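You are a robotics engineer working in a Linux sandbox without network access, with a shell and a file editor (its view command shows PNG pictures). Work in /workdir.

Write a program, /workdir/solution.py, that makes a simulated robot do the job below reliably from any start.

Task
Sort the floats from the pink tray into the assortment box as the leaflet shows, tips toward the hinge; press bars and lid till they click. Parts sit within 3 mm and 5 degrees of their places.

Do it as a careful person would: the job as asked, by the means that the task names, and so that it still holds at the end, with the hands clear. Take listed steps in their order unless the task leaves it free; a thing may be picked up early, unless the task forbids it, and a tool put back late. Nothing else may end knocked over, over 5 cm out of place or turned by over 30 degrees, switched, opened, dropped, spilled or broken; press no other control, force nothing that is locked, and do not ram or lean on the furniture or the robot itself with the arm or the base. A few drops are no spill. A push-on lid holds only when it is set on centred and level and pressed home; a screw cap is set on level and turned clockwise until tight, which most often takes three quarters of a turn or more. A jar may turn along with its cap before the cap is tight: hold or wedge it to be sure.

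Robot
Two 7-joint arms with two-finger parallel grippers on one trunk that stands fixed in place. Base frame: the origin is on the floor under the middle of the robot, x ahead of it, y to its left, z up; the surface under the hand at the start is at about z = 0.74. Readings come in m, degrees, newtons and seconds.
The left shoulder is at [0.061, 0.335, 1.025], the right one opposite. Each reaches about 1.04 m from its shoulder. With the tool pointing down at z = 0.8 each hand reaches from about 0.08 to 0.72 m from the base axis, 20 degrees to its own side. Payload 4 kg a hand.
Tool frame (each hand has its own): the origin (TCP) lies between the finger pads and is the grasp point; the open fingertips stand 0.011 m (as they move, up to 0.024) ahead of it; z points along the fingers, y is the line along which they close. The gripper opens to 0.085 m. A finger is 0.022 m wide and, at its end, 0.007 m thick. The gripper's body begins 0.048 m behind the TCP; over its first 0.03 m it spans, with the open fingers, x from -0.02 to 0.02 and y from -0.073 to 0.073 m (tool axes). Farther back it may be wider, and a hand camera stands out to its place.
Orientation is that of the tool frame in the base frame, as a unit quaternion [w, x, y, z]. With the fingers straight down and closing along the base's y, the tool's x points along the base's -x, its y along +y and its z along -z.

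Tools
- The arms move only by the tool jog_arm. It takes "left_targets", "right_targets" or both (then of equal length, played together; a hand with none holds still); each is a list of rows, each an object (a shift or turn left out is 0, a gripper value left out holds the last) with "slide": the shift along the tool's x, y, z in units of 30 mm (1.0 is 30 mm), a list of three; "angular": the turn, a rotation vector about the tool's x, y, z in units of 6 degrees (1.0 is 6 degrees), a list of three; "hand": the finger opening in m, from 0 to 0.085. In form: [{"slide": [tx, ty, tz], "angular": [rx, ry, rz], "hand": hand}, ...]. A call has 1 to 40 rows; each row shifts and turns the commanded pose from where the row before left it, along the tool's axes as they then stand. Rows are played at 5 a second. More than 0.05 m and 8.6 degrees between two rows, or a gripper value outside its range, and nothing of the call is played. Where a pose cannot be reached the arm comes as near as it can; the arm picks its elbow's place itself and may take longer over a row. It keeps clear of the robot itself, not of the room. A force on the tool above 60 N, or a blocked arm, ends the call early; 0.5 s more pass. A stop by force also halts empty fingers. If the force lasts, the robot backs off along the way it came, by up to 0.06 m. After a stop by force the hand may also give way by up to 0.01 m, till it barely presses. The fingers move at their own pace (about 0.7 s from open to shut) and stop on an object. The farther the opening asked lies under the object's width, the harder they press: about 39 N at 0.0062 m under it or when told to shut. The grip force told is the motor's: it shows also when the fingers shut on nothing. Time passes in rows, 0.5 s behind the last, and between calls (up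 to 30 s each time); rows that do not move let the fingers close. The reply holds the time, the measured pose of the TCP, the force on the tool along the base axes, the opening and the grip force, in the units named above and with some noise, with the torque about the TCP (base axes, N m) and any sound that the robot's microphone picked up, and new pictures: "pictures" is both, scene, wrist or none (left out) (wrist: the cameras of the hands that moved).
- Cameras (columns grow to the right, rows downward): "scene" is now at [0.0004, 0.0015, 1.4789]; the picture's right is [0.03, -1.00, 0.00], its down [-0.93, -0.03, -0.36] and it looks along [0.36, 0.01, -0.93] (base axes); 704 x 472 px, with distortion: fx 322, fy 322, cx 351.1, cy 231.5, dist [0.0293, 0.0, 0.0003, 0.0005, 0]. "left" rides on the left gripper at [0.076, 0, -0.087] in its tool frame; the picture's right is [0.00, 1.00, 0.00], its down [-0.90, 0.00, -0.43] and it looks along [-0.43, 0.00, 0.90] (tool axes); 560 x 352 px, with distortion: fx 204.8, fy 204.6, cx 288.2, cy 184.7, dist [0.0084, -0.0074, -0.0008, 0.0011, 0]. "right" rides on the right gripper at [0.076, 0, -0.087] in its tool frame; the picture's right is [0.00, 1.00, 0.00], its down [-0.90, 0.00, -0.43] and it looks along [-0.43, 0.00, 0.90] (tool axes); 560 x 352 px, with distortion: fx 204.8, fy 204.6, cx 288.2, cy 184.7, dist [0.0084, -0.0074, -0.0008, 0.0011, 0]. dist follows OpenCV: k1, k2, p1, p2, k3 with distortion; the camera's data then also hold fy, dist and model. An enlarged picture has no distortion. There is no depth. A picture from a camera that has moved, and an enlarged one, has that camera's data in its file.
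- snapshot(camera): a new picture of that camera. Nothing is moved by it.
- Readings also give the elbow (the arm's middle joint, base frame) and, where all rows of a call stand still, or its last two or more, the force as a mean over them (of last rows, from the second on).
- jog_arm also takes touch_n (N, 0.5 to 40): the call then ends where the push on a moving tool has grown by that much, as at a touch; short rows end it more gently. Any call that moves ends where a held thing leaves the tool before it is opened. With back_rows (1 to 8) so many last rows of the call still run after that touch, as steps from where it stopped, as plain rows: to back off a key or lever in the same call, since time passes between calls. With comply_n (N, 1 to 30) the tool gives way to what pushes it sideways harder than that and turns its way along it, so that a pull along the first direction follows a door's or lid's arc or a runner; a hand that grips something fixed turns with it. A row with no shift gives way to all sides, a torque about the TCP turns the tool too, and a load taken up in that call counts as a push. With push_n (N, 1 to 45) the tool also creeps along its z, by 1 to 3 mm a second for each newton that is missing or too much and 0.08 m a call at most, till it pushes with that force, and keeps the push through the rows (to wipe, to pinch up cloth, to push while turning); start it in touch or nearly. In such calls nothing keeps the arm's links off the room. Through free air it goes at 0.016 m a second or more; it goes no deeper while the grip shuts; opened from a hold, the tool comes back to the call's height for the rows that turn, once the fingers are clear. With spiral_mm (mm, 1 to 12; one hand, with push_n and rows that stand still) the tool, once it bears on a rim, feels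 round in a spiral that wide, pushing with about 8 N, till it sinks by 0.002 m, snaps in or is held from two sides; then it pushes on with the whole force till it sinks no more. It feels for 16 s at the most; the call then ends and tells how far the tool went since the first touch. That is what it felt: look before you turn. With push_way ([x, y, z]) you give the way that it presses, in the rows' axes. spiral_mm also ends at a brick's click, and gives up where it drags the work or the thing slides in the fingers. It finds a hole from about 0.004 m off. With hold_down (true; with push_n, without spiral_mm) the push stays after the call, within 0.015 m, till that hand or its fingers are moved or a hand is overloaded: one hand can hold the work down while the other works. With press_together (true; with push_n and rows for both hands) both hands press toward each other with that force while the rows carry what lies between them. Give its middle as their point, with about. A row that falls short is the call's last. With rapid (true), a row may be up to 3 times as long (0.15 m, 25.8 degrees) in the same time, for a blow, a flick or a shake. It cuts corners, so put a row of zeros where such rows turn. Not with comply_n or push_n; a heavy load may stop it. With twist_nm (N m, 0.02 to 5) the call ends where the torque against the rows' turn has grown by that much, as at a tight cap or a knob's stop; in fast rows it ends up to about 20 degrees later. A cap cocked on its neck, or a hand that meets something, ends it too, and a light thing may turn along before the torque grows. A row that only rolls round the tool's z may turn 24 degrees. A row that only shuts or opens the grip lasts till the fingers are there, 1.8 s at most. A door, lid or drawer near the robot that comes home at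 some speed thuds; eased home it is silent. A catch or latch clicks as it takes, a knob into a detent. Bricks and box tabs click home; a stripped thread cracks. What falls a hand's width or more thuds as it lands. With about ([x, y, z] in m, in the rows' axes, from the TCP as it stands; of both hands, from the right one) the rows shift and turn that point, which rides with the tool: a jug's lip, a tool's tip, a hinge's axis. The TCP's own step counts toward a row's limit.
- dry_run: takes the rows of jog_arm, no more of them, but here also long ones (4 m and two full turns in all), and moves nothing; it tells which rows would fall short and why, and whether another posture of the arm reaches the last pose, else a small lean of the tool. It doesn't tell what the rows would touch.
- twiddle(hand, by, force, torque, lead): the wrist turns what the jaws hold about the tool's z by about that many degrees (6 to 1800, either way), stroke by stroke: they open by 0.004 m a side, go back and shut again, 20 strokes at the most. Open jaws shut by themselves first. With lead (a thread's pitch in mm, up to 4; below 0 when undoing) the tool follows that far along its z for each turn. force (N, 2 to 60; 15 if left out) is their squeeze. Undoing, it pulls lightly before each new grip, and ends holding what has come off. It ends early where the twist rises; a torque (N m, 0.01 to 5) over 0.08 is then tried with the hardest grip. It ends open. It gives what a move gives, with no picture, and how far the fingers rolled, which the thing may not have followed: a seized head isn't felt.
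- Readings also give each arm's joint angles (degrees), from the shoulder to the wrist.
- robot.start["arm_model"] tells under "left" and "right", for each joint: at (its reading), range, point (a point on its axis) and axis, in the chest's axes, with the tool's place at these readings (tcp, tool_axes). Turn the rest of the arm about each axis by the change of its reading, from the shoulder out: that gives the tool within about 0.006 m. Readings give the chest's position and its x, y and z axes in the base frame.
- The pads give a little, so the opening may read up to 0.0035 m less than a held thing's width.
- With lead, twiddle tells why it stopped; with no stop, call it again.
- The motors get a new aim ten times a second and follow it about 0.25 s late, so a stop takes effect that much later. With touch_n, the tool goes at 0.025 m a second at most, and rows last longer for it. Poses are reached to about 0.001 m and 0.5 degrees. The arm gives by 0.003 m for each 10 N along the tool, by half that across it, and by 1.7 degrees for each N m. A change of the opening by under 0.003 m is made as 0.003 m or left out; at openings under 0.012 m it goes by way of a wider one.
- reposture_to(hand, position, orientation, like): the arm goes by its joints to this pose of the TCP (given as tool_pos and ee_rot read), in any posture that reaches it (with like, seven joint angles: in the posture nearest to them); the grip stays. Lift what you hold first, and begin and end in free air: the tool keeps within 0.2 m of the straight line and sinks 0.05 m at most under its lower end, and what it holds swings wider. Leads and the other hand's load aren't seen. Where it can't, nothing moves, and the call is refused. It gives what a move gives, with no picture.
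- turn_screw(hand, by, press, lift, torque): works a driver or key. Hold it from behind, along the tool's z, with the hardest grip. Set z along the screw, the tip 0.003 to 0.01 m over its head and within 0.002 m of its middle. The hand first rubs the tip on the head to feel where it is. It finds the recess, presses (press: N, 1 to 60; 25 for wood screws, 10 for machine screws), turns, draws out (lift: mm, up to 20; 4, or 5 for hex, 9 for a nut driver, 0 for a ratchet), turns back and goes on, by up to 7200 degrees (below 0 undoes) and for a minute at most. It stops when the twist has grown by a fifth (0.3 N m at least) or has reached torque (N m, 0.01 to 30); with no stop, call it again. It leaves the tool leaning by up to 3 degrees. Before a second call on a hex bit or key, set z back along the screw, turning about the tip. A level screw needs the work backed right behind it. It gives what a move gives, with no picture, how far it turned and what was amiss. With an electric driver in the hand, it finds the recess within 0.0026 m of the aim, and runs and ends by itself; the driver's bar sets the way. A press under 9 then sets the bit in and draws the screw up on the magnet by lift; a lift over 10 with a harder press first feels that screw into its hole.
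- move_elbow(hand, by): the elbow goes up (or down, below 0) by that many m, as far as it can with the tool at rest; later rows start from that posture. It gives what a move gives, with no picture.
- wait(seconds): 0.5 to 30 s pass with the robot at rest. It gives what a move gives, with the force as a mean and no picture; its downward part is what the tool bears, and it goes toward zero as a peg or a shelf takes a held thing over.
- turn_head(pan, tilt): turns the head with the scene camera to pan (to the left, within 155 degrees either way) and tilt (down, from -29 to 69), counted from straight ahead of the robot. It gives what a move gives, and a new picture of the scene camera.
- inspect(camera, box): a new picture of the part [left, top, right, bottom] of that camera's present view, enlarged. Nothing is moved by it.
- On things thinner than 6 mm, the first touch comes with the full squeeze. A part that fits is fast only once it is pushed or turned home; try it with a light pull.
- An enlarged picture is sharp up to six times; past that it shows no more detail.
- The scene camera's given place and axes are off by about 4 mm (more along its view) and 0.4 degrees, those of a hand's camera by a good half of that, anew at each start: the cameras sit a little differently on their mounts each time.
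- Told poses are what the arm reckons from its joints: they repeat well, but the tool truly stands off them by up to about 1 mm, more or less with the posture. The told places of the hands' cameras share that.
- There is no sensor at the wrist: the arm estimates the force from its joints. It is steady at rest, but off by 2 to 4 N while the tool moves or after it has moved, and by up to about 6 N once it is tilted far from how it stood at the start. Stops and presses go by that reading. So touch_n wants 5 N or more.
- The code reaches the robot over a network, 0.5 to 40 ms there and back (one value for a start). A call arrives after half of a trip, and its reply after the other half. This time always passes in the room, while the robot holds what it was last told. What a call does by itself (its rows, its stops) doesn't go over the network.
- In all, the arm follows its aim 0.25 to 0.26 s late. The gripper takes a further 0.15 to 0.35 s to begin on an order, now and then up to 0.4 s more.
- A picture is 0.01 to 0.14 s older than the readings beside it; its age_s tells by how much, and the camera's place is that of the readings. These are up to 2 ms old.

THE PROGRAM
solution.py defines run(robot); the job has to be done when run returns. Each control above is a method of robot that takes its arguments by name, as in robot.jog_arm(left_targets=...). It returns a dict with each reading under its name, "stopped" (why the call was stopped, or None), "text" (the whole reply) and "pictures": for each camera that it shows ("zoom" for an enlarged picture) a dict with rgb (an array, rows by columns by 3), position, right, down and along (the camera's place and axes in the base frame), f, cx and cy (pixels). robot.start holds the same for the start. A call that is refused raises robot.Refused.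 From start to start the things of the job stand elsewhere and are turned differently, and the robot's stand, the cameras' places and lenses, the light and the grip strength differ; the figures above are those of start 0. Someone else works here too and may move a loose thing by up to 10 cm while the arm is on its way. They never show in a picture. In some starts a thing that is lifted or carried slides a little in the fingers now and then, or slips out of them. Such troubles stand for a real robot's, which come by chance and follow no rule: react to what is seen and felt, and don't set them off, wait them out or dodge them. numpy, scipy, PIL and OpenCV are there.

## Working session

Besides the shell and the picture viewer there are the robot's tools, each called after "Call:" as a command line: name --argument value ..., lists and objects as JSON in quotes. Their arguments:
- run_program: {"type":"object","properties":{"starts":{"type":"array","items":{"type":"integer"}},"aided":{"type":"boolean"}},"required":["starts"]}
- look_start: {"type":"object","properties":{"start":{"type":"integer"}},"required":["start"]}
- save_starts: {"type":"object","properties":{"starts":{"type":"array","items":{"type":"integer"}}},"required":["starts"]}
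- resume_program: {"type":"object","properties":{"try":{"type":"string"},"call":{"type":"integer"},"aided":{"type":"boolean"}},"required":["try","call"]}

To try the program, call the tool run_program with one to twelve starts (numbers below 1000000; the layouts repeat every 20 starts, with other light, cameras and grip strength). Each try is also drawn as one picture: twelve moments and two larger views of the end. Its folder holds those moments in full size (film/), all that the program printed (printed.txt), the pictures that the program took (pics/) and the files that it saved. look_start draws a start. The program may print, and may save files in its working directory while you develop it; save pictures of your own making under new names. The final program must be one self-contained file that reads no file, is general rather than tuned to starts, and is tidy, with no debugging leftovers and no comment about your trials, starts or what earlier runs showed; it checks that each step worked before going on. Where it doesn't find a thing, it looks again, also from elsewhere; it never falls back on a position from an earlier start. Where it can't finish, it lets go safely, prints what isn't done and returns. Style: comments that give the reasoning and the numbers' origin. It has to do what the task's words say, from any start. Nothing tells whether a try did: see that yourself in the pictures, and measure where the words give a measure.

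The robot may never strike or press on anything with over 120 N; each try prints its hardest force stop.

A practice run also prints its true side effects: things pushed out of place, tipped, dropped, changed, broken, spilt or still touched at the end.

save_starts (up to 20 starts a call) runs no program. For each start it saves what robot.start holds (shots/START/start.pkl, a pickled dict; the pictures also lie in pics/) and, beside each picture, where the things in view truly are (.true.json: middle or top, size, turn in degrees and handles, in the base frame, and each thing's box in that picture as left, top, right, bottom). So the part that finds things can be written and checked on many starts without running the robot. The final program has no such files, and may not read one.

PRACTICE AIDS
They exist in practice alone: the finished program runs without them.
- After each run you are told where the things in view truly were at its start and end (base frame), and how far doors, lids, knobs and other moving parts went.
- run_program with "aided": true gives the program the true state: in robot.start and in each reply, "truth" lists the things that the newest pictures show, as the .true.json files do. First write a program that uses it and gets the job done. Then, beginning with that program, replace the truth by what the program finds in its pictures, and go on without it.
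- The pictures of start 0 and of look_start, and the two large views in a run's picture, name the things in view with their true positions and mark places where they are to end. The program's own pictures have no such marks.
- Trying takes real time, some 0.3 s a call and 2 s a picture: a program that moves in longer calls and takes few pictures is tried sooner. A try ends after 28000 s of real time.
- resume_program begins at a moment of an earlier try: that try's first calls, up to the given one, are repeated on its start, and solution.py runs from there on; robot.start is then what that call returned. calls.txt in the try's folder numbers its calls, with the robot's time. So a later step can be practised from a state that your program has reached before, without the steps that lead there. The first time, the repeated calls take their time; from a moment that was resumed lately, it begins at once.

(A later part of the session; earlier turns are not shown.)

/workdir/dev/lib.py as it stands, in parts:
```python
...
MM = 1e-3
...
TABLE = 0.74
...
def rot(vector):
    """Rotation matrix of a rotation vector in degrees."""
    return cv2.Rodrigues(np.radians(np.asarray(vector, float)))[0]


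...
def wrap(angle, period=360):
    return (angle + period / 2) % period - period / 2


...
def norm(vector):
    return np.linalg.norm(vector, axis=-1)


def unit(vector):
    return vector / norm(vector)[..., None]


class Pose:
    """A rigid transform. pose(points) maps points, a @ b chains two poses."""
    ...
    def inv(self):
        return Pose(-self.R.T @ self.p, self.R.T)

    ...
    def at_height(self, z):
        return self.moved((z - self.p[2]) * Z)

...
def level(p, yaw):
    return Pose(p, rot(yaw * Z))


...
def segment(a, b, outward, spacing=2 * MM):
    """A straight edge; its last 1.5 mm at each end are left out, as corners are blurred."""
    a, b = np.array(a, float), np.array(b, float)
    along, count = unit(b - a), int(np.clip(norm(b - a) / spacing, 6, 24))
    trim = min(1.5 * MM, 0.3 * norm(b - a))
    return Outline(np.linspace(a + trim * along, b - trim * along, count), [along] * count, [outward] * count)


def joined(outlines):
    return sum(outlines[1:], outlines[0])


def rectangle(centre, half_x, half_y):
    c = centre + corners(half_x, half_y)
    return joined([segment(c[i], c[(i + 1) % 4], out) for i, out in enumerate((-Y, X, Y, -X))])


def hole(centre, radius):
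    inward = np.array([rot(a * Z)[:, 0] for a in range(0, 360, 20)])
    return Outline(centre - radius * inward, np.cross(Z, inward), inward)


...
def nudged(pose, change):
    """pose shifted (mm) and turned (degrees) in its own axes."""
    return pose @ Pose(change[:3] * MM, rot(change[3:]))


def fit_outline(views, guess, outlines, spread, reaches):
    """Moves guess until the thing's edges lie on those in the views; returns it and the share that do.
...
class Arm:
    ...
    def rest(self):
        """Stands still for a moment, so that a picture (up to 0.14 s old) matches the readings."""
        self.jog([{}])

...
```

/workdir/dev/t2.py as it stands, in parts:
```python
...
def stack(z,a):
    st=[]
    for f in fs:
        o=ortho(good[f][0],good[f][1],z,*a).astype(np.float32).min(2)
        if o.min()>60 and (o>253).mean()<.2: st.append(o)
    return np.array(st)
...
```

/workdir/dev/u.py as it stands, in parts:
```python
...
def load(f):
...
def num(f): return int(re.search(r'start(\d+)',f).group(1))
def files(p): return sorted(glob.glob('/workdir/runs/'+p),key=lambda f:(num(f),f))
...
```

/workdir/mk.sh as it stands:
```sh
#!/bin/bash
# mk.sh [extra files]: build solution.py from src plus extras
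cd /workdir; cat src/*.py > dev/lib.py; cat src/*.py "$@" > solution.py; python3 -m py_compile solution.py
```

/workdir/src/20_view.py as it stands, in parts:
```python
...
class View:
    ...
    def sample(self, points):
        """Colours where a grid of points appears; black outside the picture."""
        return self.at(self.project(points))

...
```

```bash
cd /workdir; cat > src/35_colour.py <<'E'


# ---------------------------------------------------------------- finding things by colour

def ramp(value, zero, one):
    return np.clip((value - zero) / (one - zero), 0, 1)


def colours(rgb):
    """How well each pixel fits each named colour, 0 to 1. The bands are wide, as light and cast vary."""
    hue, strength, value = cv2.split(cv2.cvtColor(rgb / 255, cv2.COLOR_RGB2HSV))
    lit = ramp(strength * value, 0.03, 0.08)

    def band(middle, half, least):
        return ramp(np.abs(wrap(hue - middle)), half + 4, half - 4) * ramp(strength, least - 0.08, least + 0.08) * lit

    return {"red": band(6, 19, 0.3), "yellow": band(66, 21, 0.3), "tan": band(34, 22, 0.17),
            "blue": band(224, 16, 0.48), "magenta": band(328, 18, 0.45),
            "white": ramp(strength, 0.28, 0.16) * ramp(value, 0.45, 0.65),
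            "black": ramp(value, 0.48, 0.32) * ramp(strength * value, 0.24, 0.14)}


class Plan:
    """A view laid flat on a level plane round centre, with cells of the given size."""

    def __init__(self, view, centre, half, cell):
        self.cell, self.origin = cell, centre - (*half, 0)
        i, j = np.mgrid[:int(2 * half[0] / cell), :int(2 * half[1] / cell)]
        self.points = self.origin + np.stack([i, j, 0 * i], -1) * cell
        self.rgb = view.sample(self.points)
        self.maps = colours(self.rgb)

    def disc(self, diameter):
        return cv2.getStructuringElement(cv2.MORPH_ELLIPSE, (int(diameter / self.cell) | 1,) * 2)

    def match(self, pattern, yaws, least, apart, most=8):
        """Level poses where a pattern of (x, y, map, weight) scores best; its first point must be in view."""
        xy, weights = np.array([p[:2] for p in pattern]), np.array([p[3] for p in pattern], float)
        weights /= weights[weights > 0].sum()
        pad = int(2 * norm(xy).max() / self.cell) + 2
        maps = {name: np.pad(self.maps[name], pad) for name in {p[2] for p in pattern}}
        rows, columns = np.nonzero(maps[pattern[0][2]] > 0.4)
        scores = np.zeros((len(yaws), len(rows)), np.float32)
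        for score, yaw in zip(scores, yaws):
            steps = np.rint((xy - xy[0]) @ rot(yaw * Z)[:2, :2].T / self.cell).astype(int)
            for (i, j), point, weight in zip(steps, pattern, weights):
                score += weight * maps[point[2]][rows + i, columns + j]
        best, found = scores.max(0), []
        while len(found) < most and best.max(initial=0) > least:
            k = best.argmax()
            anchor = level(self.points[rows[k] - pad, columns[k] - pad], yaws[scores[:, k].argmax()])
            found.append(anchor @ Pose((*-xy[0], 0)))
            best[np.hypot(rows - rows[k], columns - columns[k]) * self.cell < apart] = 0
        return found
E
cat > src/40_parts.py <<'E'


# ---------------------------------------------------------------- the parts
# Sizes are measured on the parts; each frame sits in the part's middle, x along it, z up when in place.

def cuboid_edges(half, eye):
    """The outer outline of a cuboid seen from eye, and the rim of its top face inside that outline."""
    outer, inner, axes = [], [], np.eye(3)
    for a, b, c in ((0, 1, 2), (1, 0, 2), (2, 0, 1)):
        for i, j in ((-1, -1), (-1, 1), (1, -1), (1, 1)):
            middle = i * half[b] * axes[b] + j * half[c] * axes[c]
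            ends = middle - half[a] * axes[a], middle + half[a] * axes[a]
            sees_b, sees_c = i * eye[b] > half[b], j * eye[c] > half[c]
            if sees_b != sees_c and abs(unit(eye - middle)[a]) < 0.9:
                outer.append(segment(*ends, i * axes[b] + j * axes[c]))
            elif sees_b and sees_c and c == 2 and j == 1:
                inner.append(segment(*ends, i * axes[b]))
    return outer, inner


def blueness(rgb):
    return (rgb[..., 2] - rgb[..., :2].max(-1)) / (rgb.max(-1) + 25) / 0.12


class Divider:
    """A blue strip, 3 mm thick and 27 mm high, notched in the middle to cross the other one."""

    def __init__(self, name, length):
        self.name, self.half = name, np.array([length / 2, 1.5, 13.5]) * MM

    def outlines(self, eye):
        return [(joined(cuboid_edges(self.half, eye)[0]), blueness)]


class Bar:
    """A white keeper bar, 100 by 12 by 12 mm, with a 5 mm hole near each end."""

    name = "keeper bar"
    half = np.array([50, 6, 6]) * MM
    holes = np.array([(-43.75, 0, 6), (43.75, 0, 6)]) * MM

    def outlines(self, eye):
        outer, inner = cuboid_edges(self.half, eye)
        return [(joined(outer + inner + [hole(c, 2.5 * MM) for c in self.holes]), brightness)]

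    def holes_show(self, view, pose):
        """Whether the top face has dark holes: it has none when the bar lies on its side."""
        rims = np.array([hole(c, 1.5 * MM).points for c in self.holes])
        dark = np.percentile(view.sample(pose(rims)).min(-1), 30, axis=1)
        face = np.median(view.sample(pose(rims * (0.85, 1, 1))).min(-1), axis=1)
        return bool(np.any(dark < 0.65 * face))

    def spot(self, view, centre, half):
        """Rough poses: bright things wider than the box's thin rims and narrower than tub or leaflet."""
        plan = Plan(view, centre, half, 1.5 * MM)
        grey = cv2.morphologyEx(plan.rgb.min(-1), cv2.MORPH_OPEN, plan.disc(7 * MM))
        ground = cv2.morphologyEx(grey, cv2.MORPH_OPEN, plan.disc(45 * MM))
        plan.maps["bar"] = ramp(grey - ground, 20, 60) * plan.maps["white"]
        pattern = [(x * MM, y * MM, "bar", weight) for y, weight in ((0, 1), (-3, 1), (3, 1), (-15, -0.7), (15, -0.7))
                   for x in (0, -12, 12, -24, 24, -36, 36)]
        pattern += [(s * x * MM, 0, "bar", -1.5) for x in (46, 52, 58, 64) for s in (-1, 1)]
        return plan.match(pattern, np.arange(0, 180, 3), 0.55, 0.02)


class Float:
    """A kind of float: a turned body with coloured bands; its x points to the tip."""

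    def __init__(self, name, profile, bands, belly, tilt):
        self.name, self.belly, self.tilt = name, belly * MM, tilt
        s, r = np.array(profile, float).T
        self.radius, self.half = r.max() * MM, np.array([s[-1], r.max(), r.max()]) * MM
        run = np.r_[0, np.cumsum(np.hypot(np.diff(s), np.diff(r)))]
        s, r = (np.interp(np.arange(0.4, run[-1], 0.9), run, a) for a in (s, r))
        self.s, self.r = s * MM, r * MM
        self.normal = unit(np.c_[-np.gradient(r), np.gradient(s)])
        self.colour = np.array([next(c for end, c in bands if v < end) for v in s])

    def skin(self, eye):
        """Points on the side that faces eye and just beyond its outline, with their colours and signs."""
        sight = unit(eye)
        facing = unit(sight * (0, 1, 1))
        cosine = -self.normal[:, 0] * sight[0] / (self.normal[:, 1] * (facing @ sight))
        limb, points, names, signs = np.arccos(np.clip(cosine, -1, 1)), [], [], []
        for share, lift, sign in ((0.3, 0, 1), (1, -0.6 * MM, 1), (1, 0.7 * MM, -1), (1, 1.8 * MM, -0.5)):
            keep = np.abs(cosine) < 1 if share == 1 else cosine < 0.7
            for angle in (share * limb[:, None], -share * limb[:, None]):
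                radial = np.cos(angle) * facing + np.sin(angle) * np.cross(X, facing)
                s, r = (np.c_[self.s, self.r] + lift * self.normal).T
                points.append((s[:, None] * X + r[:, None] * radial)[keep])
                names.append(self.colour[keep])
                signs.append(np.full(keep.sum(), sign))
        return np.concatenate(points), np.concatenate(names), np.concatenate(signs)

    def likeness(self, view, poses):
        """For each pose, how well the colours fit inside the outline and end at it: 1 at best."""
        points, names, signs = self.skin(poses[0].inv()(view.pose.p))
        maps = colours(view.sample(np.array([pose(points) for pose in poses])))
        # White and black also occur round a float, in the box and in shadows, so they count inside only.
        signs = np.where(np.isin(names, ("white", "black")), np.maximum(signs, 0), signs)
        return sum(maps[name] @ (signs * (names == name)) for name in set(names)) / (signs > 0).sum()

    def fit(self, views, guess, spread):
        """Climbs from guess to the best likeness; spread as in fit_outline. Returns pose and likeness."""
        spread, random = np.array(spread, float), np.random.default_rng(0)
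        mean, scatter = np.zeros(6), np.eye(6)
        for _ in range(9):
            trials = np.r_[[mean], random.multivariate_normal(mean, scatter, 70)]
            poses = [nudged(guess, trial * spread) for trial in trials]
            scores = np.mean([self.likeness(view, poses) for view in views], 0)
            best = trials[np.argsort(scores - 0.004 * (trials ** 2).sum(1))[-12:]]
            scatter = 0.7 * (best - mean).T @ (best - mean) / len(best) + 0.15 * scatter
            mean = best.mean(0)
        return nudged(guess, mean * spread), scores.max()

    def lying(self, place, floor):
        """Its pose at rest on a floor of that height: on the belly, the tip a little raised."""
        belly = level(place(self.belly * X), place.yaw).at_height(floor + self.radius)
        return belly @ Pose(R=rot(-self.tilt * Y)) @ Pose(-self.belly * X)

    def spot(self, plan):
        order = sorted(range(1, len(self.s) - 1, 3), key=lambda k: abs(self.s[k] - self.belly - 6 * MM))
        pattern = [(self.s[k], side * (share * self.r[k] + out), self.colour[k], weight)
                   for share, out, weight in ((0.55, 0, 1), (1.2, 2.5 * MM, -0.5)) for k in order for side in (-1, 1)
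                   if weight > 0 or self.colour[k] in ("red", "yellow")]
        return plan.match(pattern, np.arange(0, 360, 6), 0.42, 0.012, 12)


# Profile as (place, radius) and bands as (end, colour) in mm; then the belly's place and the tilt at rest.
FLOATS = [
    Float("wooden float", [(-32.6, 0), (-31.5, 2.3), (-29, 3.7), (-22.5, 5.1), (-2.5, 7.3), (2.5, 7.6), (6.5, 7.3),
                           (10, 6), (13, 4.2), (15.3, 1.6), (31.6, 1.6), (32.6, 0)],
          [(-1, "tan"), (5.8, "yellow"), (17.5, "red"), (22.3, "yellow"), (99, "red")], 2.5, 4),
    Float("pink float", [(-32, 0), (-31, 2.3), (-27, 4.3), (-22, 5.6), (-18.5, 6.2), (7, 6.2), (11, 5.4), (14, 3.8),
                         (15.8, 1.6), (31, 1.6), (32, 0)],
          [(-18.7, "black"), (18.2, "red"), (22.2, "yellow"), (99, "red")], -4, 0),
    Float("lime float", [(-25.6, 0), (-24.5, 2.2), (-20, 4.6), (-15, 6), (-10, 6.6), (-5, 6.7), (0, 6.2), (5, 4.9),
                         (8.5, 3), (10, 1.6), (24.6, 1.5), (25.6, 0)],
          [(-15, "white"), (10, "yellow"), (12.7, "white"), (18.7, "yellow"), (99, "red")], -6, 4),
    Float("orange float", [(-23.2, 0), (-22, 1.8), (-16, 5), (-11, 7), (-6, 8.2), (-2.5, 8.5), (2, 7.8), (6, 5.6),
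                           (9, 1.6), (22.2, 1.6), (23.2, 0)],
          [(11.2, "red"), (14.5, "yellow"), (99, "red")], -2.5, 7),
]
LONG, SHORT, BAR = Divider("long divider", 229), Divider("short divider", 169), Bar()


def find_floats(view, centre, half):
    """All floats that lie near the level of centre, as (kind, pose, likeness), best first."""
    plan, found = Plan(view, centre + 7 * MM * Z, half, MM), []
    fits = [(kind, *kind.fit([view], kind.lying(place, centre[2]), (2, 1.5, 0, 0, 0, 4)))
            for kind in FLOATS for place in kind.spot(plan)]
    for kind, pose, score in sorted(fits, key=lambda fit: -fit[2]):
        spine = pose(kind.s[::4, None] * X)
        taken = [np.mean(norm(spine[:, None] - p(k.s[::4, None] * X)).min(1) < 5 * MM) for k, p, _ in found]
        if score > 0.45 and max(taken, default=0) < 0.35:
            found.append((kind, pose, score))
    return found


# ---------------------------------------------------------------- the box
# Its frame lies in the middle of its floor, x along the hinge, y toward it.

FLOOR = TABLE + 2.6 * MM
# The four sections in the order of FLOATS, as the leaflet and the printed labels have them.
SECTIONS = np.array([(-58.25, 43.25, 0), (58.25, 43.25, 0), (-58.25, -43.25, 0), (58.25, -43.25, 0)]) * MM
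LABELS = SECTIONS + 34.3 * MM * Y
LABEL_EDGES = joined([rectangle(centre, 25 * MM, 5.5 * MM) for centre in LABELS])


def spot_box(view, centre, half):
    plan = Plan(view, centre, half, 2 * MM)
    plan.maps = {name: cv2.dilate(m, plan.disc(6 * MM)) for name, m in plan.maps.items()}
    pattern = [(*(label[:2] + np.array([x, y]) * MM), colour, weight)
               for label, colour in zip(LABELS[[2, 0, 1, 3]], ("yellow", "tan", "red", "red"))
               for x, y, weight in [(x, y, 1) for x in (0, -11, 11, -23, 23) for y in (-4, 4)]
               + [(x, y, -1) for x, y in ((-33, 0), (33, 0), (-15, -14), (15, -14), (-15, 14), (15, 14))]]
    return plan.match(pattern, np.arange(0, 360, 2), 0.45, 0.02, 3)
E
./mk.sh; cd dev; cat > t6.py <<'E'
from u import *
ims=[];E=[]
for f in files('007*/scene1.pkl'):
    v=load(f); tr=v.truth; t0=time.time()
    c=spot_box(v,np.array([.45,0,FLOOR]),(.3,.4))
    p,s=fit_outline([v],c[0],lambda e:[(LABEL_EDGES,colourfulness)],[5,5,.3,.01,.01,3],[4,2,1])
    msg='%d box n%d %s %.1f sh %.2f'%(num(f),len(c),(p.p-tr[0]['centre'])[:2]/MM,wrap(p.yaw-tr[0]['yaw']),s)
    v2=load(f.replace('scene1','scene2')); b=BAR.spot(v2,np.array([.45,-.35,.752]),(.35,.35))
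    r=[fit_outline([v2],g,BAR.outlines,[6,4,3,.1,3,4],[7,4,2,1]) for g in b]
    msg+=' bars '+' '.join('%.2f%s'%(s,'h' if BAR.holes_show(v2,p) else '-') for p,s in r)
    for nm in ('scene0','tray'):
        v=load(f.replace('scene1',nm)); fl=find_floats(v,np.array([.45,.33,.744]),(.3,.25)); ok=0;e=[]
        for k,p,s in fl:
            t=min(tr,key=lambda t:norm(p.p-t['centre']))
            if t['name']=='big '+k.name and abs(wrap(p.yaw-t['yaw']))<10 and norm(p.p-t['centre'])<.02: ok+=1; e.append([*((p.p-t['centre'])[:2]/MM),wrap(p.yaw-t['yaw']),s])
            else: print('   bad',nm,k.name,p.p,round(s,2))
        e=np.array(e); msg+=' | %d/%d sd %s min %.2f'%(ok,len(fl),e[:,:3].std(0),e[:,3].min())
    print(msg,'%.1fs'%(time.time()-t0))
E
python3 t6.py
```

```text
   bad scene0 lime float [0.36 0.14 0.75] 0.56
   bad scene0 pink float [0.22 0.39 0.75] 0.47
   bad scene0 pink float [0.22 0.42 0.75] 0.46
0 box n3 [-5.41 -0.99] -0.4 sh 0.99 bars 0.95h 0.67h 1.00h 0.93h 0.19h 0.60h 0.22- 0.05h | 12/15 sd [0.71 0.93 0.93] min 0.61 | 12/12 sd [0.75 0.57 0.45] min 0.73 6.3s
   bad scene0 orange float [0.61 0.28 0.75] 0.59
   bad scene0 pink float [0.29 0.33 0.75] 0.59
   bad scene0 pink float [0.29 0.37 0.75] 0.57
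   bad scene0 lime float [0.46 0.11 0.75] 0.55
   bad scene0 pink float [0.28 0.37 0.75] 0.54
   bad scene0 pink float [0.32 0.11 0.75] 0.54
1 box n2 [ 0.87 -0.09] 0.5 sh 0.91 bars 0.93h 0.98h 0.96h 0.69h 0.11h 0.50- 0.50- 0.14- | 10/16 sd [1.06 1.04 1.16] min 0.63 | 12/12 sd [0.78 0.7  0.52] min 0.76 6.2s
   bad scene0 pink float [0.26 0.42 0.75] 0.58
   bad scene0 lime float [0.4  0.09 0.75] 0.57
   bad scene0 pink float [0.25 0.42 0.75] 0.55
   bad scene0 lime float [0.42 0.1  0.75] 0.54
   bad scene0 orange float [0.53 0.12 0.75] 0.53
   bad scene0 orange float [0.56 0.35 0.75] 0.52
   bad scene0 pink float [0.25 0.37 0.75] 0.47
2 box n3 [-2.    6.25] -0.2 sh 0.87 bars 0.92h 0.45- 0.58h 0.18h 0.14h 0.17h 0.59h 0.03h | 9/16 sd [0.49 0.45 1.01] min 0.56 | 10/10 sd [0.45 0.28 0.55] min 0.82 5.7s
   bad scene0 pink float [0.22 0.4  0.75] 0.58
   bad scene0 pink float [0.21 0.4  0.75] 0.54
   bad scene0 pink float [0.23 0.44 0.75] 0.51
   bad scene0 lime float [0.38 0.13 0.75] 0.47
3 box n3 [ 0.14 -5.15] -0.1 sh 0.87 bars 0.88h 0.99h 0.86h 0.58h 0.19- 0.14- 0.17h 0.37h | 12/16 sd [0.8  0.79 1.67] min 0.60 | 12/12 sd [0.64 0.72 0.5 ] min 0.66 6.6s
   bad scene0 orange float [0.63 0.3  0.75] 0.6
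   bad scene0 pink float [0.3  0.4  0.75] 0.57
   bad scene0 pink float [0.27 0.37 0.75] 0.56
   bad scene0 pink float [0.3  0.34 0.75] 0.54
   bad scene0 pink float [0.26 0.36 0.75] 0.53
4 box n3 [1.75 6.87] -0.1 sh 0.79 bars 0.42h 0.95h 0.93h 0.54- 0.43- 0.17h 0.23h 0.17h | 11/16 sd [1.26 1.09 1.15] min 0.63 | 12/12 sd [0.89 0.48 0.45] min 0.70 6.7s
   bad scene0 pink float [0.29 0.38 0.75] 0.57
   bad scene0 pink float [0.29 0.39 0.75] 0.56
   bad scene0 pink float [0.26 0.35 0.75] 0.55
   bad scene0 pink float [0.28 0.34 0.75] 0.54
7 box n3 [0.74 0.07] -0.4 sh 0.83 bars 0.99h 0.96h 0.95h 0.96h 0.19h 0.20- 0.20h 0.45- | 11/15 sd [1.1  0.62 0.55] min 0.62 | 12/12 sd [0.82 0.39 0.43] min 0.74 6.5s
   bad scene0 pink float [0.27 0.36 0.75] 0.53
   bad scene0 pink float [0.25 0.35 0.75] 0.47
8 box n3 [4.86 4.27] -0.8 sh 0.88 bars 0.98h 0.23h 0.30h 0.17h 0.43h 0.56- 0.21- 0.49h | 12/14 sd [0.96 0.39 0.44] min 0.69 | 12/12 sd [0.8  0.45 0.62] min 0.70 6.0s
   bad scene0 lime float [0.4  0.32 0.75] 0.8
   bad scene0 lime float [0.4  0.37 0.75] 0.77
   bad scene0 lime float [0.49 0.37 0.75] 0.76
   bad scene0 wooden float [0.58 0.31 0.75] 0.62
   bad scene0 pink float [0.58 0.37 0.75] 0.61
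   bad scene0 orange float [0.49 0.31 0.75] 0.61
   bad scene0 pink float [0.26 0.36 0.75] 0.56
   bad scene0 pink float [0.26 0.32 0.75] 0.55
   bad scene0 pink float [0.25 0.36 0.75] 0.54
   bad scene0 wooden float [0.57 0.2  0.75] 0.54
   bad scene0 orange float [0.53 0.09 0.75] 0.49
   bad tray orange float [0.57 0.34 0.75] 0.6
10 box n3 [11.9  14.67] -0.3 sh 0.45 bars 0.67h 0.99h 1.00h 0.99h 0.17- 0.25- 0.23- 0.07- | 2/13 sd [0.19 0.3  0.56] min 0.61 | 11/12 sd [0.41 0.36 0.66] min 0.55 8.5s
   bad scene0 pink float [0.28 0.34 0.75] 0.57
   bad scene0 pink float [0.3  0.4  0.75] 0.56
   bad scene0 orange float [0.62 0.29 0.75] 0.54
   bad scene0 pink float [0.28 0.38 0.75] 0.54
   bad scene0 pink float [0.32 0.11 0.75] 0.53
   bad scene0 pink float [0.25 0.34 0.75] 0.53
13 box n3 [2.52 6.3 ] -0.1 sh 1.00 bars 0.98h 0.92h 0.99h 0.75h 0.20h 0.25- 0.07- 0.23- | 8/14 sd [0.31 0.62 1.42] min 0.53 | 12/12 sd [1.13 0.95 0.77] min 0.68 6.4s
   bad scene0 orange float [0.31 0.28 0.75] 0.65
   bad scene0 orange float [0.48 0.39 0.75] 0.62
   bad scene0 orange float [0.48 0.28 0.75] 0.58
   bad scene0 lime float [0.32 0.11 0.75] 0.57
   bad scene0 wooden float [0.2  0.39 0.75] 0.48
   bad scene0 pink float [0.19 0.11 0.75] 0.48
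   bad scene0 wooden float [0.2  0.17 0.75] 0.46
14 box n3 [ 4.99 -6.69] 0.4 sh 0.84 bars 0.80h 0.99h 0.78h 0.99h 0.22h 0.20- 0.20h 0.46- | 9/16 sd [0.87 0.45 1.17] min 0.64 | 12/12 sd [0.87 0.56 0.47] min 0.68 6.6s
   bad scene0 orange float [0.62 0.34 0.75] 0.6
   bad scene0 pink float [0.28 0.31 0.75] 0.57
   bad scene0 pink float [0.3  0.35 0.75] 0.57
   bad scene0 pink float [0.28 0.34 0.75] 0.55
   bad scene0 orange float [0.61 0.23 0.75] 0.47
15 box n3 [-1.08  0.58] -0.9 sh 0.98 bars 0.24h 0.23h 0.59h 0.39h 0.25h 0.21h 0.28- 0.57- | 9/14 sd [0.78 0.64 1.35] min 0.54 | 12/12 sd [0.78 0.54 0.73] min 0.68 6.7s
   bad scene0 pink float [0.26 0.34 0.75] 0.58
   bad scene0 pink float [0.27 0.4  0.75] 0.57
   bad scene0 pink float [0.25 0.38 0.75] 0.55
   bad scene0 orange float [0.57 0.3  0.75] 0.54
19 box n3 [8.74 3.74] 0.6 sh 0.45 bars 0.28- 0.24h 0.67h 0.23h 0.24- 0.44- 0.57- 0.07h | 10/14 sd [1.9  1.09 1.51] min 0.68 | 11/11 sd [0.59 0.52 0.42] min 0.60 6.0s
```

```bash
cd /workdir && cat mk.sh && wc -l src/*.py && cat src/10_geometry.py src/20_view.py src/30_fit.py
```

```text
#!/bin/bash
# mk.sh [extra files]: build solution.py from src plus extras
cd /workdir; cat src/*.py > dev/lib.py; cat src/*.py "$@" > solution.py; python3 -m py_compile solution.py
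   70 src/10_geometry.py
   42 src/20_view.py
  110 src/30_fit.py
   54 src/35_colour.py
  176 src/40_parts.py
  135 src/50_arm.py
  587 total
import cv2
import numpy as np
from scipy.ndimage import gaussian_filter1d
from scipy.optimize import least_squares
from scipy.spatial.transform import Rotation

MM = 1e-3
X, Y, Z = np.eye(3)
TABLE = 0.74


# ---------------------------------------------------------------- poses

def rot(vector):
    """Rotation matrix of a rotation vector in degrees."""
    return cv2.Rodrigues(np.radians(np.asarray(vector, float)))[0]


def rotvec(matrix):
    return Rotation.from_matrix(matrix).as_rotvec(degrees=True)


def wrap(angle, period=360):
    return (angle + period / 2) % period - period / 2


def heading(vector):
    return np.degrees(np.arctan2(vector[1], vector[0]))


def norm(vector):
    return np.linalg.norm(vector, axis=-1)


def unit(vector):
    return vector / norm(vector)[..., None]


class Pose:
    """A rigid transform. pose(points) maps points, a @ b chains two poses."""

    def __init__(self, p=(0, 0, 0), R=np.eye(3)):
        self.p, self.R = np.array(p, float), np.array(R, float)

    def __call__(self, points):
        return np.asarray(points) @ self.R.T + self.p

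    def __matmul__(self, other):
        return Pose(self(other.p), self.R @ other.R)

    def inv(self):
        return Pose(-self.R.T @ self.p, self.R.T)

    def moved(self, shift):
        return Pose(self.p + shift, self.R)

    def at_height(self, z):
        return self.moved((z - self.p[2]) * Z)

    @property
    def yaw(self):
        return heading(self.R[:, 0])


def level(p, yaw):
    return Pose(p, rot(yaw * Z))


# Fingers down, the tool's x (the camera's side) along the x of the parent frame.
DOWN = rot(180 * X)


# ---------------------------------------------------------------- pictures

class View:
    """A picture with its camera; fix corrects the told camera pose, in the camera's axes."""

    def __init__(self, picture, fix=Pose()):
        u, _, v = np.linalg.svd(np.array([picture[k] for k in ("right", "down", "along")], float).T)
        self.told = Pose(picture["position"], u @ v)
        self.pose = self.told @ fix
        self.rgb = np.asarray(picture["rgb"], np.float32)
        self.focal = np.array([picture["f"], picture.get("fy", picture["f"])])
        self.centre = np.array([picture["cx"], picture["cy"]]) - 0.5  # told from a pixel's corner
        self.size = np.array(self.rgb.shape[1::-1])

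    def project(self, points, pose=None):
        """Pixels of base-frame points. Only enlarged pictures are measured: they have no distortion."""
        q = (pose or self.pose).inv()(points)
        return q[..., :2] / np.maximum(q[..., 2:], MM) * self.focal + self.centre

    def shows(self, points):
        pixels = self.project(points)
        return ((pixels > 1) & (pixels < self.size - 2)).all(-1)

    def sample(self, points):
        """Colours where a grid of points appears; black outside the picture."""
        return self.at(self.project(points))

    def at(self, pixels):
        return cv2.remap(self.rgb, np.clip(pixels, -9, 9999).astype(np.float32), None, cv2.INTER_LINEAR)

    def window(self, points, pose):
        """The part of the picture that holds these points with the camera at pose."""
        pixels = self.project(points, pose)
        low = np.clip(pixels.min(0) - 3, 0, self.size - 40)
        high = np.clip(pixels.max(0) + 3, low + 40, self.size)
        return [int(v) for v in (*low, *high)]


def corners(half_x, half_y, heights=(0,)):
    return np.array([(i * half_x, j * half_y, z) for z in heights for i, j in ((-1, -1), (1, -1), (1, 1), (-1, 1))])


# ---------------------------------------------------------------- fitting outlines

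class Outline:
    """Points along a thing's edges, in its own frame, with the edge's direction and the way out."""

    def __init__(self, points, along, outward):
        self.points, self.along, self.outward = (np.array(a, float) for a in (points, along, outward))

    def __add__(self, other):
        return Outline(np.r_[self.points, other.points], np.r_[self.along, other.along],
                       np.r_[self.outward, other.outward])

    def placed(self, pose):
        return Outline(pose(self.points), self.along @ pose.R.T, self.outward @ pose.R.T)


def segment(a, b, outward, spacing=2 * MM):
    """A straight edge; its last 1.5 mm at each end are left out, as corners are blurred."""
    a, b = np.array(a, float), np.array(b, float)
    along, count = unit(b - a), int(np.clip(norm(b - a) / spacing, 6, 24))
    trim = min(1.5 * MM, 0.3 * norm(b - a))
    return Outline(np.linspace(a + trim * along, b - trim * along, count), [along] * count, [outward] * count)


def joined(outlines):
    return sum(outlines[1:], outlines[0])


def rectangle(centre, half_x, half_y):
    c = centre + corners(half_x, half_y)
    return joined([segment(c[i], c[(i + 1) % 4], out) for i, out in enumerate((-Y, X, Y, -X))])


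def hole(centre, radius):
    inward = np.array([rot(a * Z)[:, 0] for a in range(0, 360, 20)])
    return Outline(centre - radius * inward, np.cross(Z, inward), inward)


def find_edges(view, pose, outline, measure, reach):
    """Searches across each outline point, reach metres either way, for the steepest fall of measure.

    Returns which points had one, their pixels and the picture directions searched.
    """
    edge = outline.placed(pose)
    pixels = view.project(edge.points)
    along = unit(view.project(edge.points + 0.1 * MM * edge.along) - pixels + 1e-9)
    across = along[:, ::-1] * (1, -1)
    across *= np.sign(((view.project(edge.points + 0.1 * MM * edge.outward) - pixels) * across).sum(1))[:, None]
    span = reach * view.focal[0] / norm(edge.points - view.pose.p) + 2
    offsets = np.linspace(-1, 1, 49) * span[:, None]
    probes = pixels[:, None] + offsets[..., None] * across[:, None]
    profile = measure(view.at(probes))
    fall = -gaussian_filter1d(profile, 1.5, axis=1, order=1, mode="nearest")
    rows, peak = np.arange(len(fall)), fall[:, 1:-1].argmax(1) + 1
    before, top, after = (fall[rows, peak + k] for k in (-1, 0, 1))
    shift = offsets[rows, peak] + span / 24 * np.clip((before - after) / (2 * (before + after) - 4 * top - 1e-9), -1, 1)
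    found = pixels + shift[:, None] * across
    sides = measure(view.at(found[:, None] + np.array([-2.5, 2.5])[:, None] * across[:, None]))
    inside = ((probes > 0) & (probes < view.size - 1)).all((1, 2))
    return inside & (sides[:, 0] - sides[:, 1] > 1) & (peak > 1) & (peak < 47), found, across


def nudged(pose, change):
    """pose shifted (mm) and turned (degrees) in its own axes."""
    return pose @ Pose(change[:3] * MM, rot(change[3:]))


def fit_outline(views, guess, outlines, spread, reaches):
    """Moves guess until the thing's edges lie on those in the views; returns it and the share that do.

    outlines(eye) gives (outline, measure) pairs for a camera at eye in the thing's frame, and spread
    how far guess may be off (mm and degrees, in its own axes). Hidden edges drop out as outliers.
    """
    spread, change, share = np.array(spread, float), np.zeros(6), 0.0
    for reach in reaches:
        pose, matches, total = nudged(guess, change * spread), [], 0
        for view in views:
            for outline, measure in outlines(pose.inv()(view.pose.p)):
                good, pixels, across = find_edges(view, pose, outline, measure, reach * MM)
                # Matches count in full up to a fifth of the reach, and always up to 0.4 pixels.
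                scale = max(0.4, 0.2 * reach * MM * view.focal[0] / norm(pose.p - view.pose.p))
                matches.append((view, outline.points[good], pixels[good], across[good] / scale))
                total += len(good)

        def misses(trial):
            moved = nudged(guess, trial * spread)
            return np.concatenate([((v.project(moved(p)) - q) * n).sum(1) for v, p, q, n in matches])

        for _ in range(6):
            miss = misses(change)
            slope = np.array([(misses(change + 1e-3 * e) - miss) / 1e-3 for e in np.eye(6)])
            weighted = slope / (1 + miss ** 2) ** 1.5
            change -= np.linalg.solve(weighted @ slope.T + np.eye(6), weighted @ miss + change)
        share = (np.abs(misses(change)) < 2).sum() / total
    return nudged(guess, change * spread), share


# Measures for find_edges, scaled so that a fall of 1 stands clear of the pictures' grain.
def colourfulness(rgb):
    return np.ptp(rgb, axis=-1) / 22


def brightness(rgb):
    return rgb.min(-1) / 14


def darkness(rgb):
    return -rgb.max(-1) / 25
```

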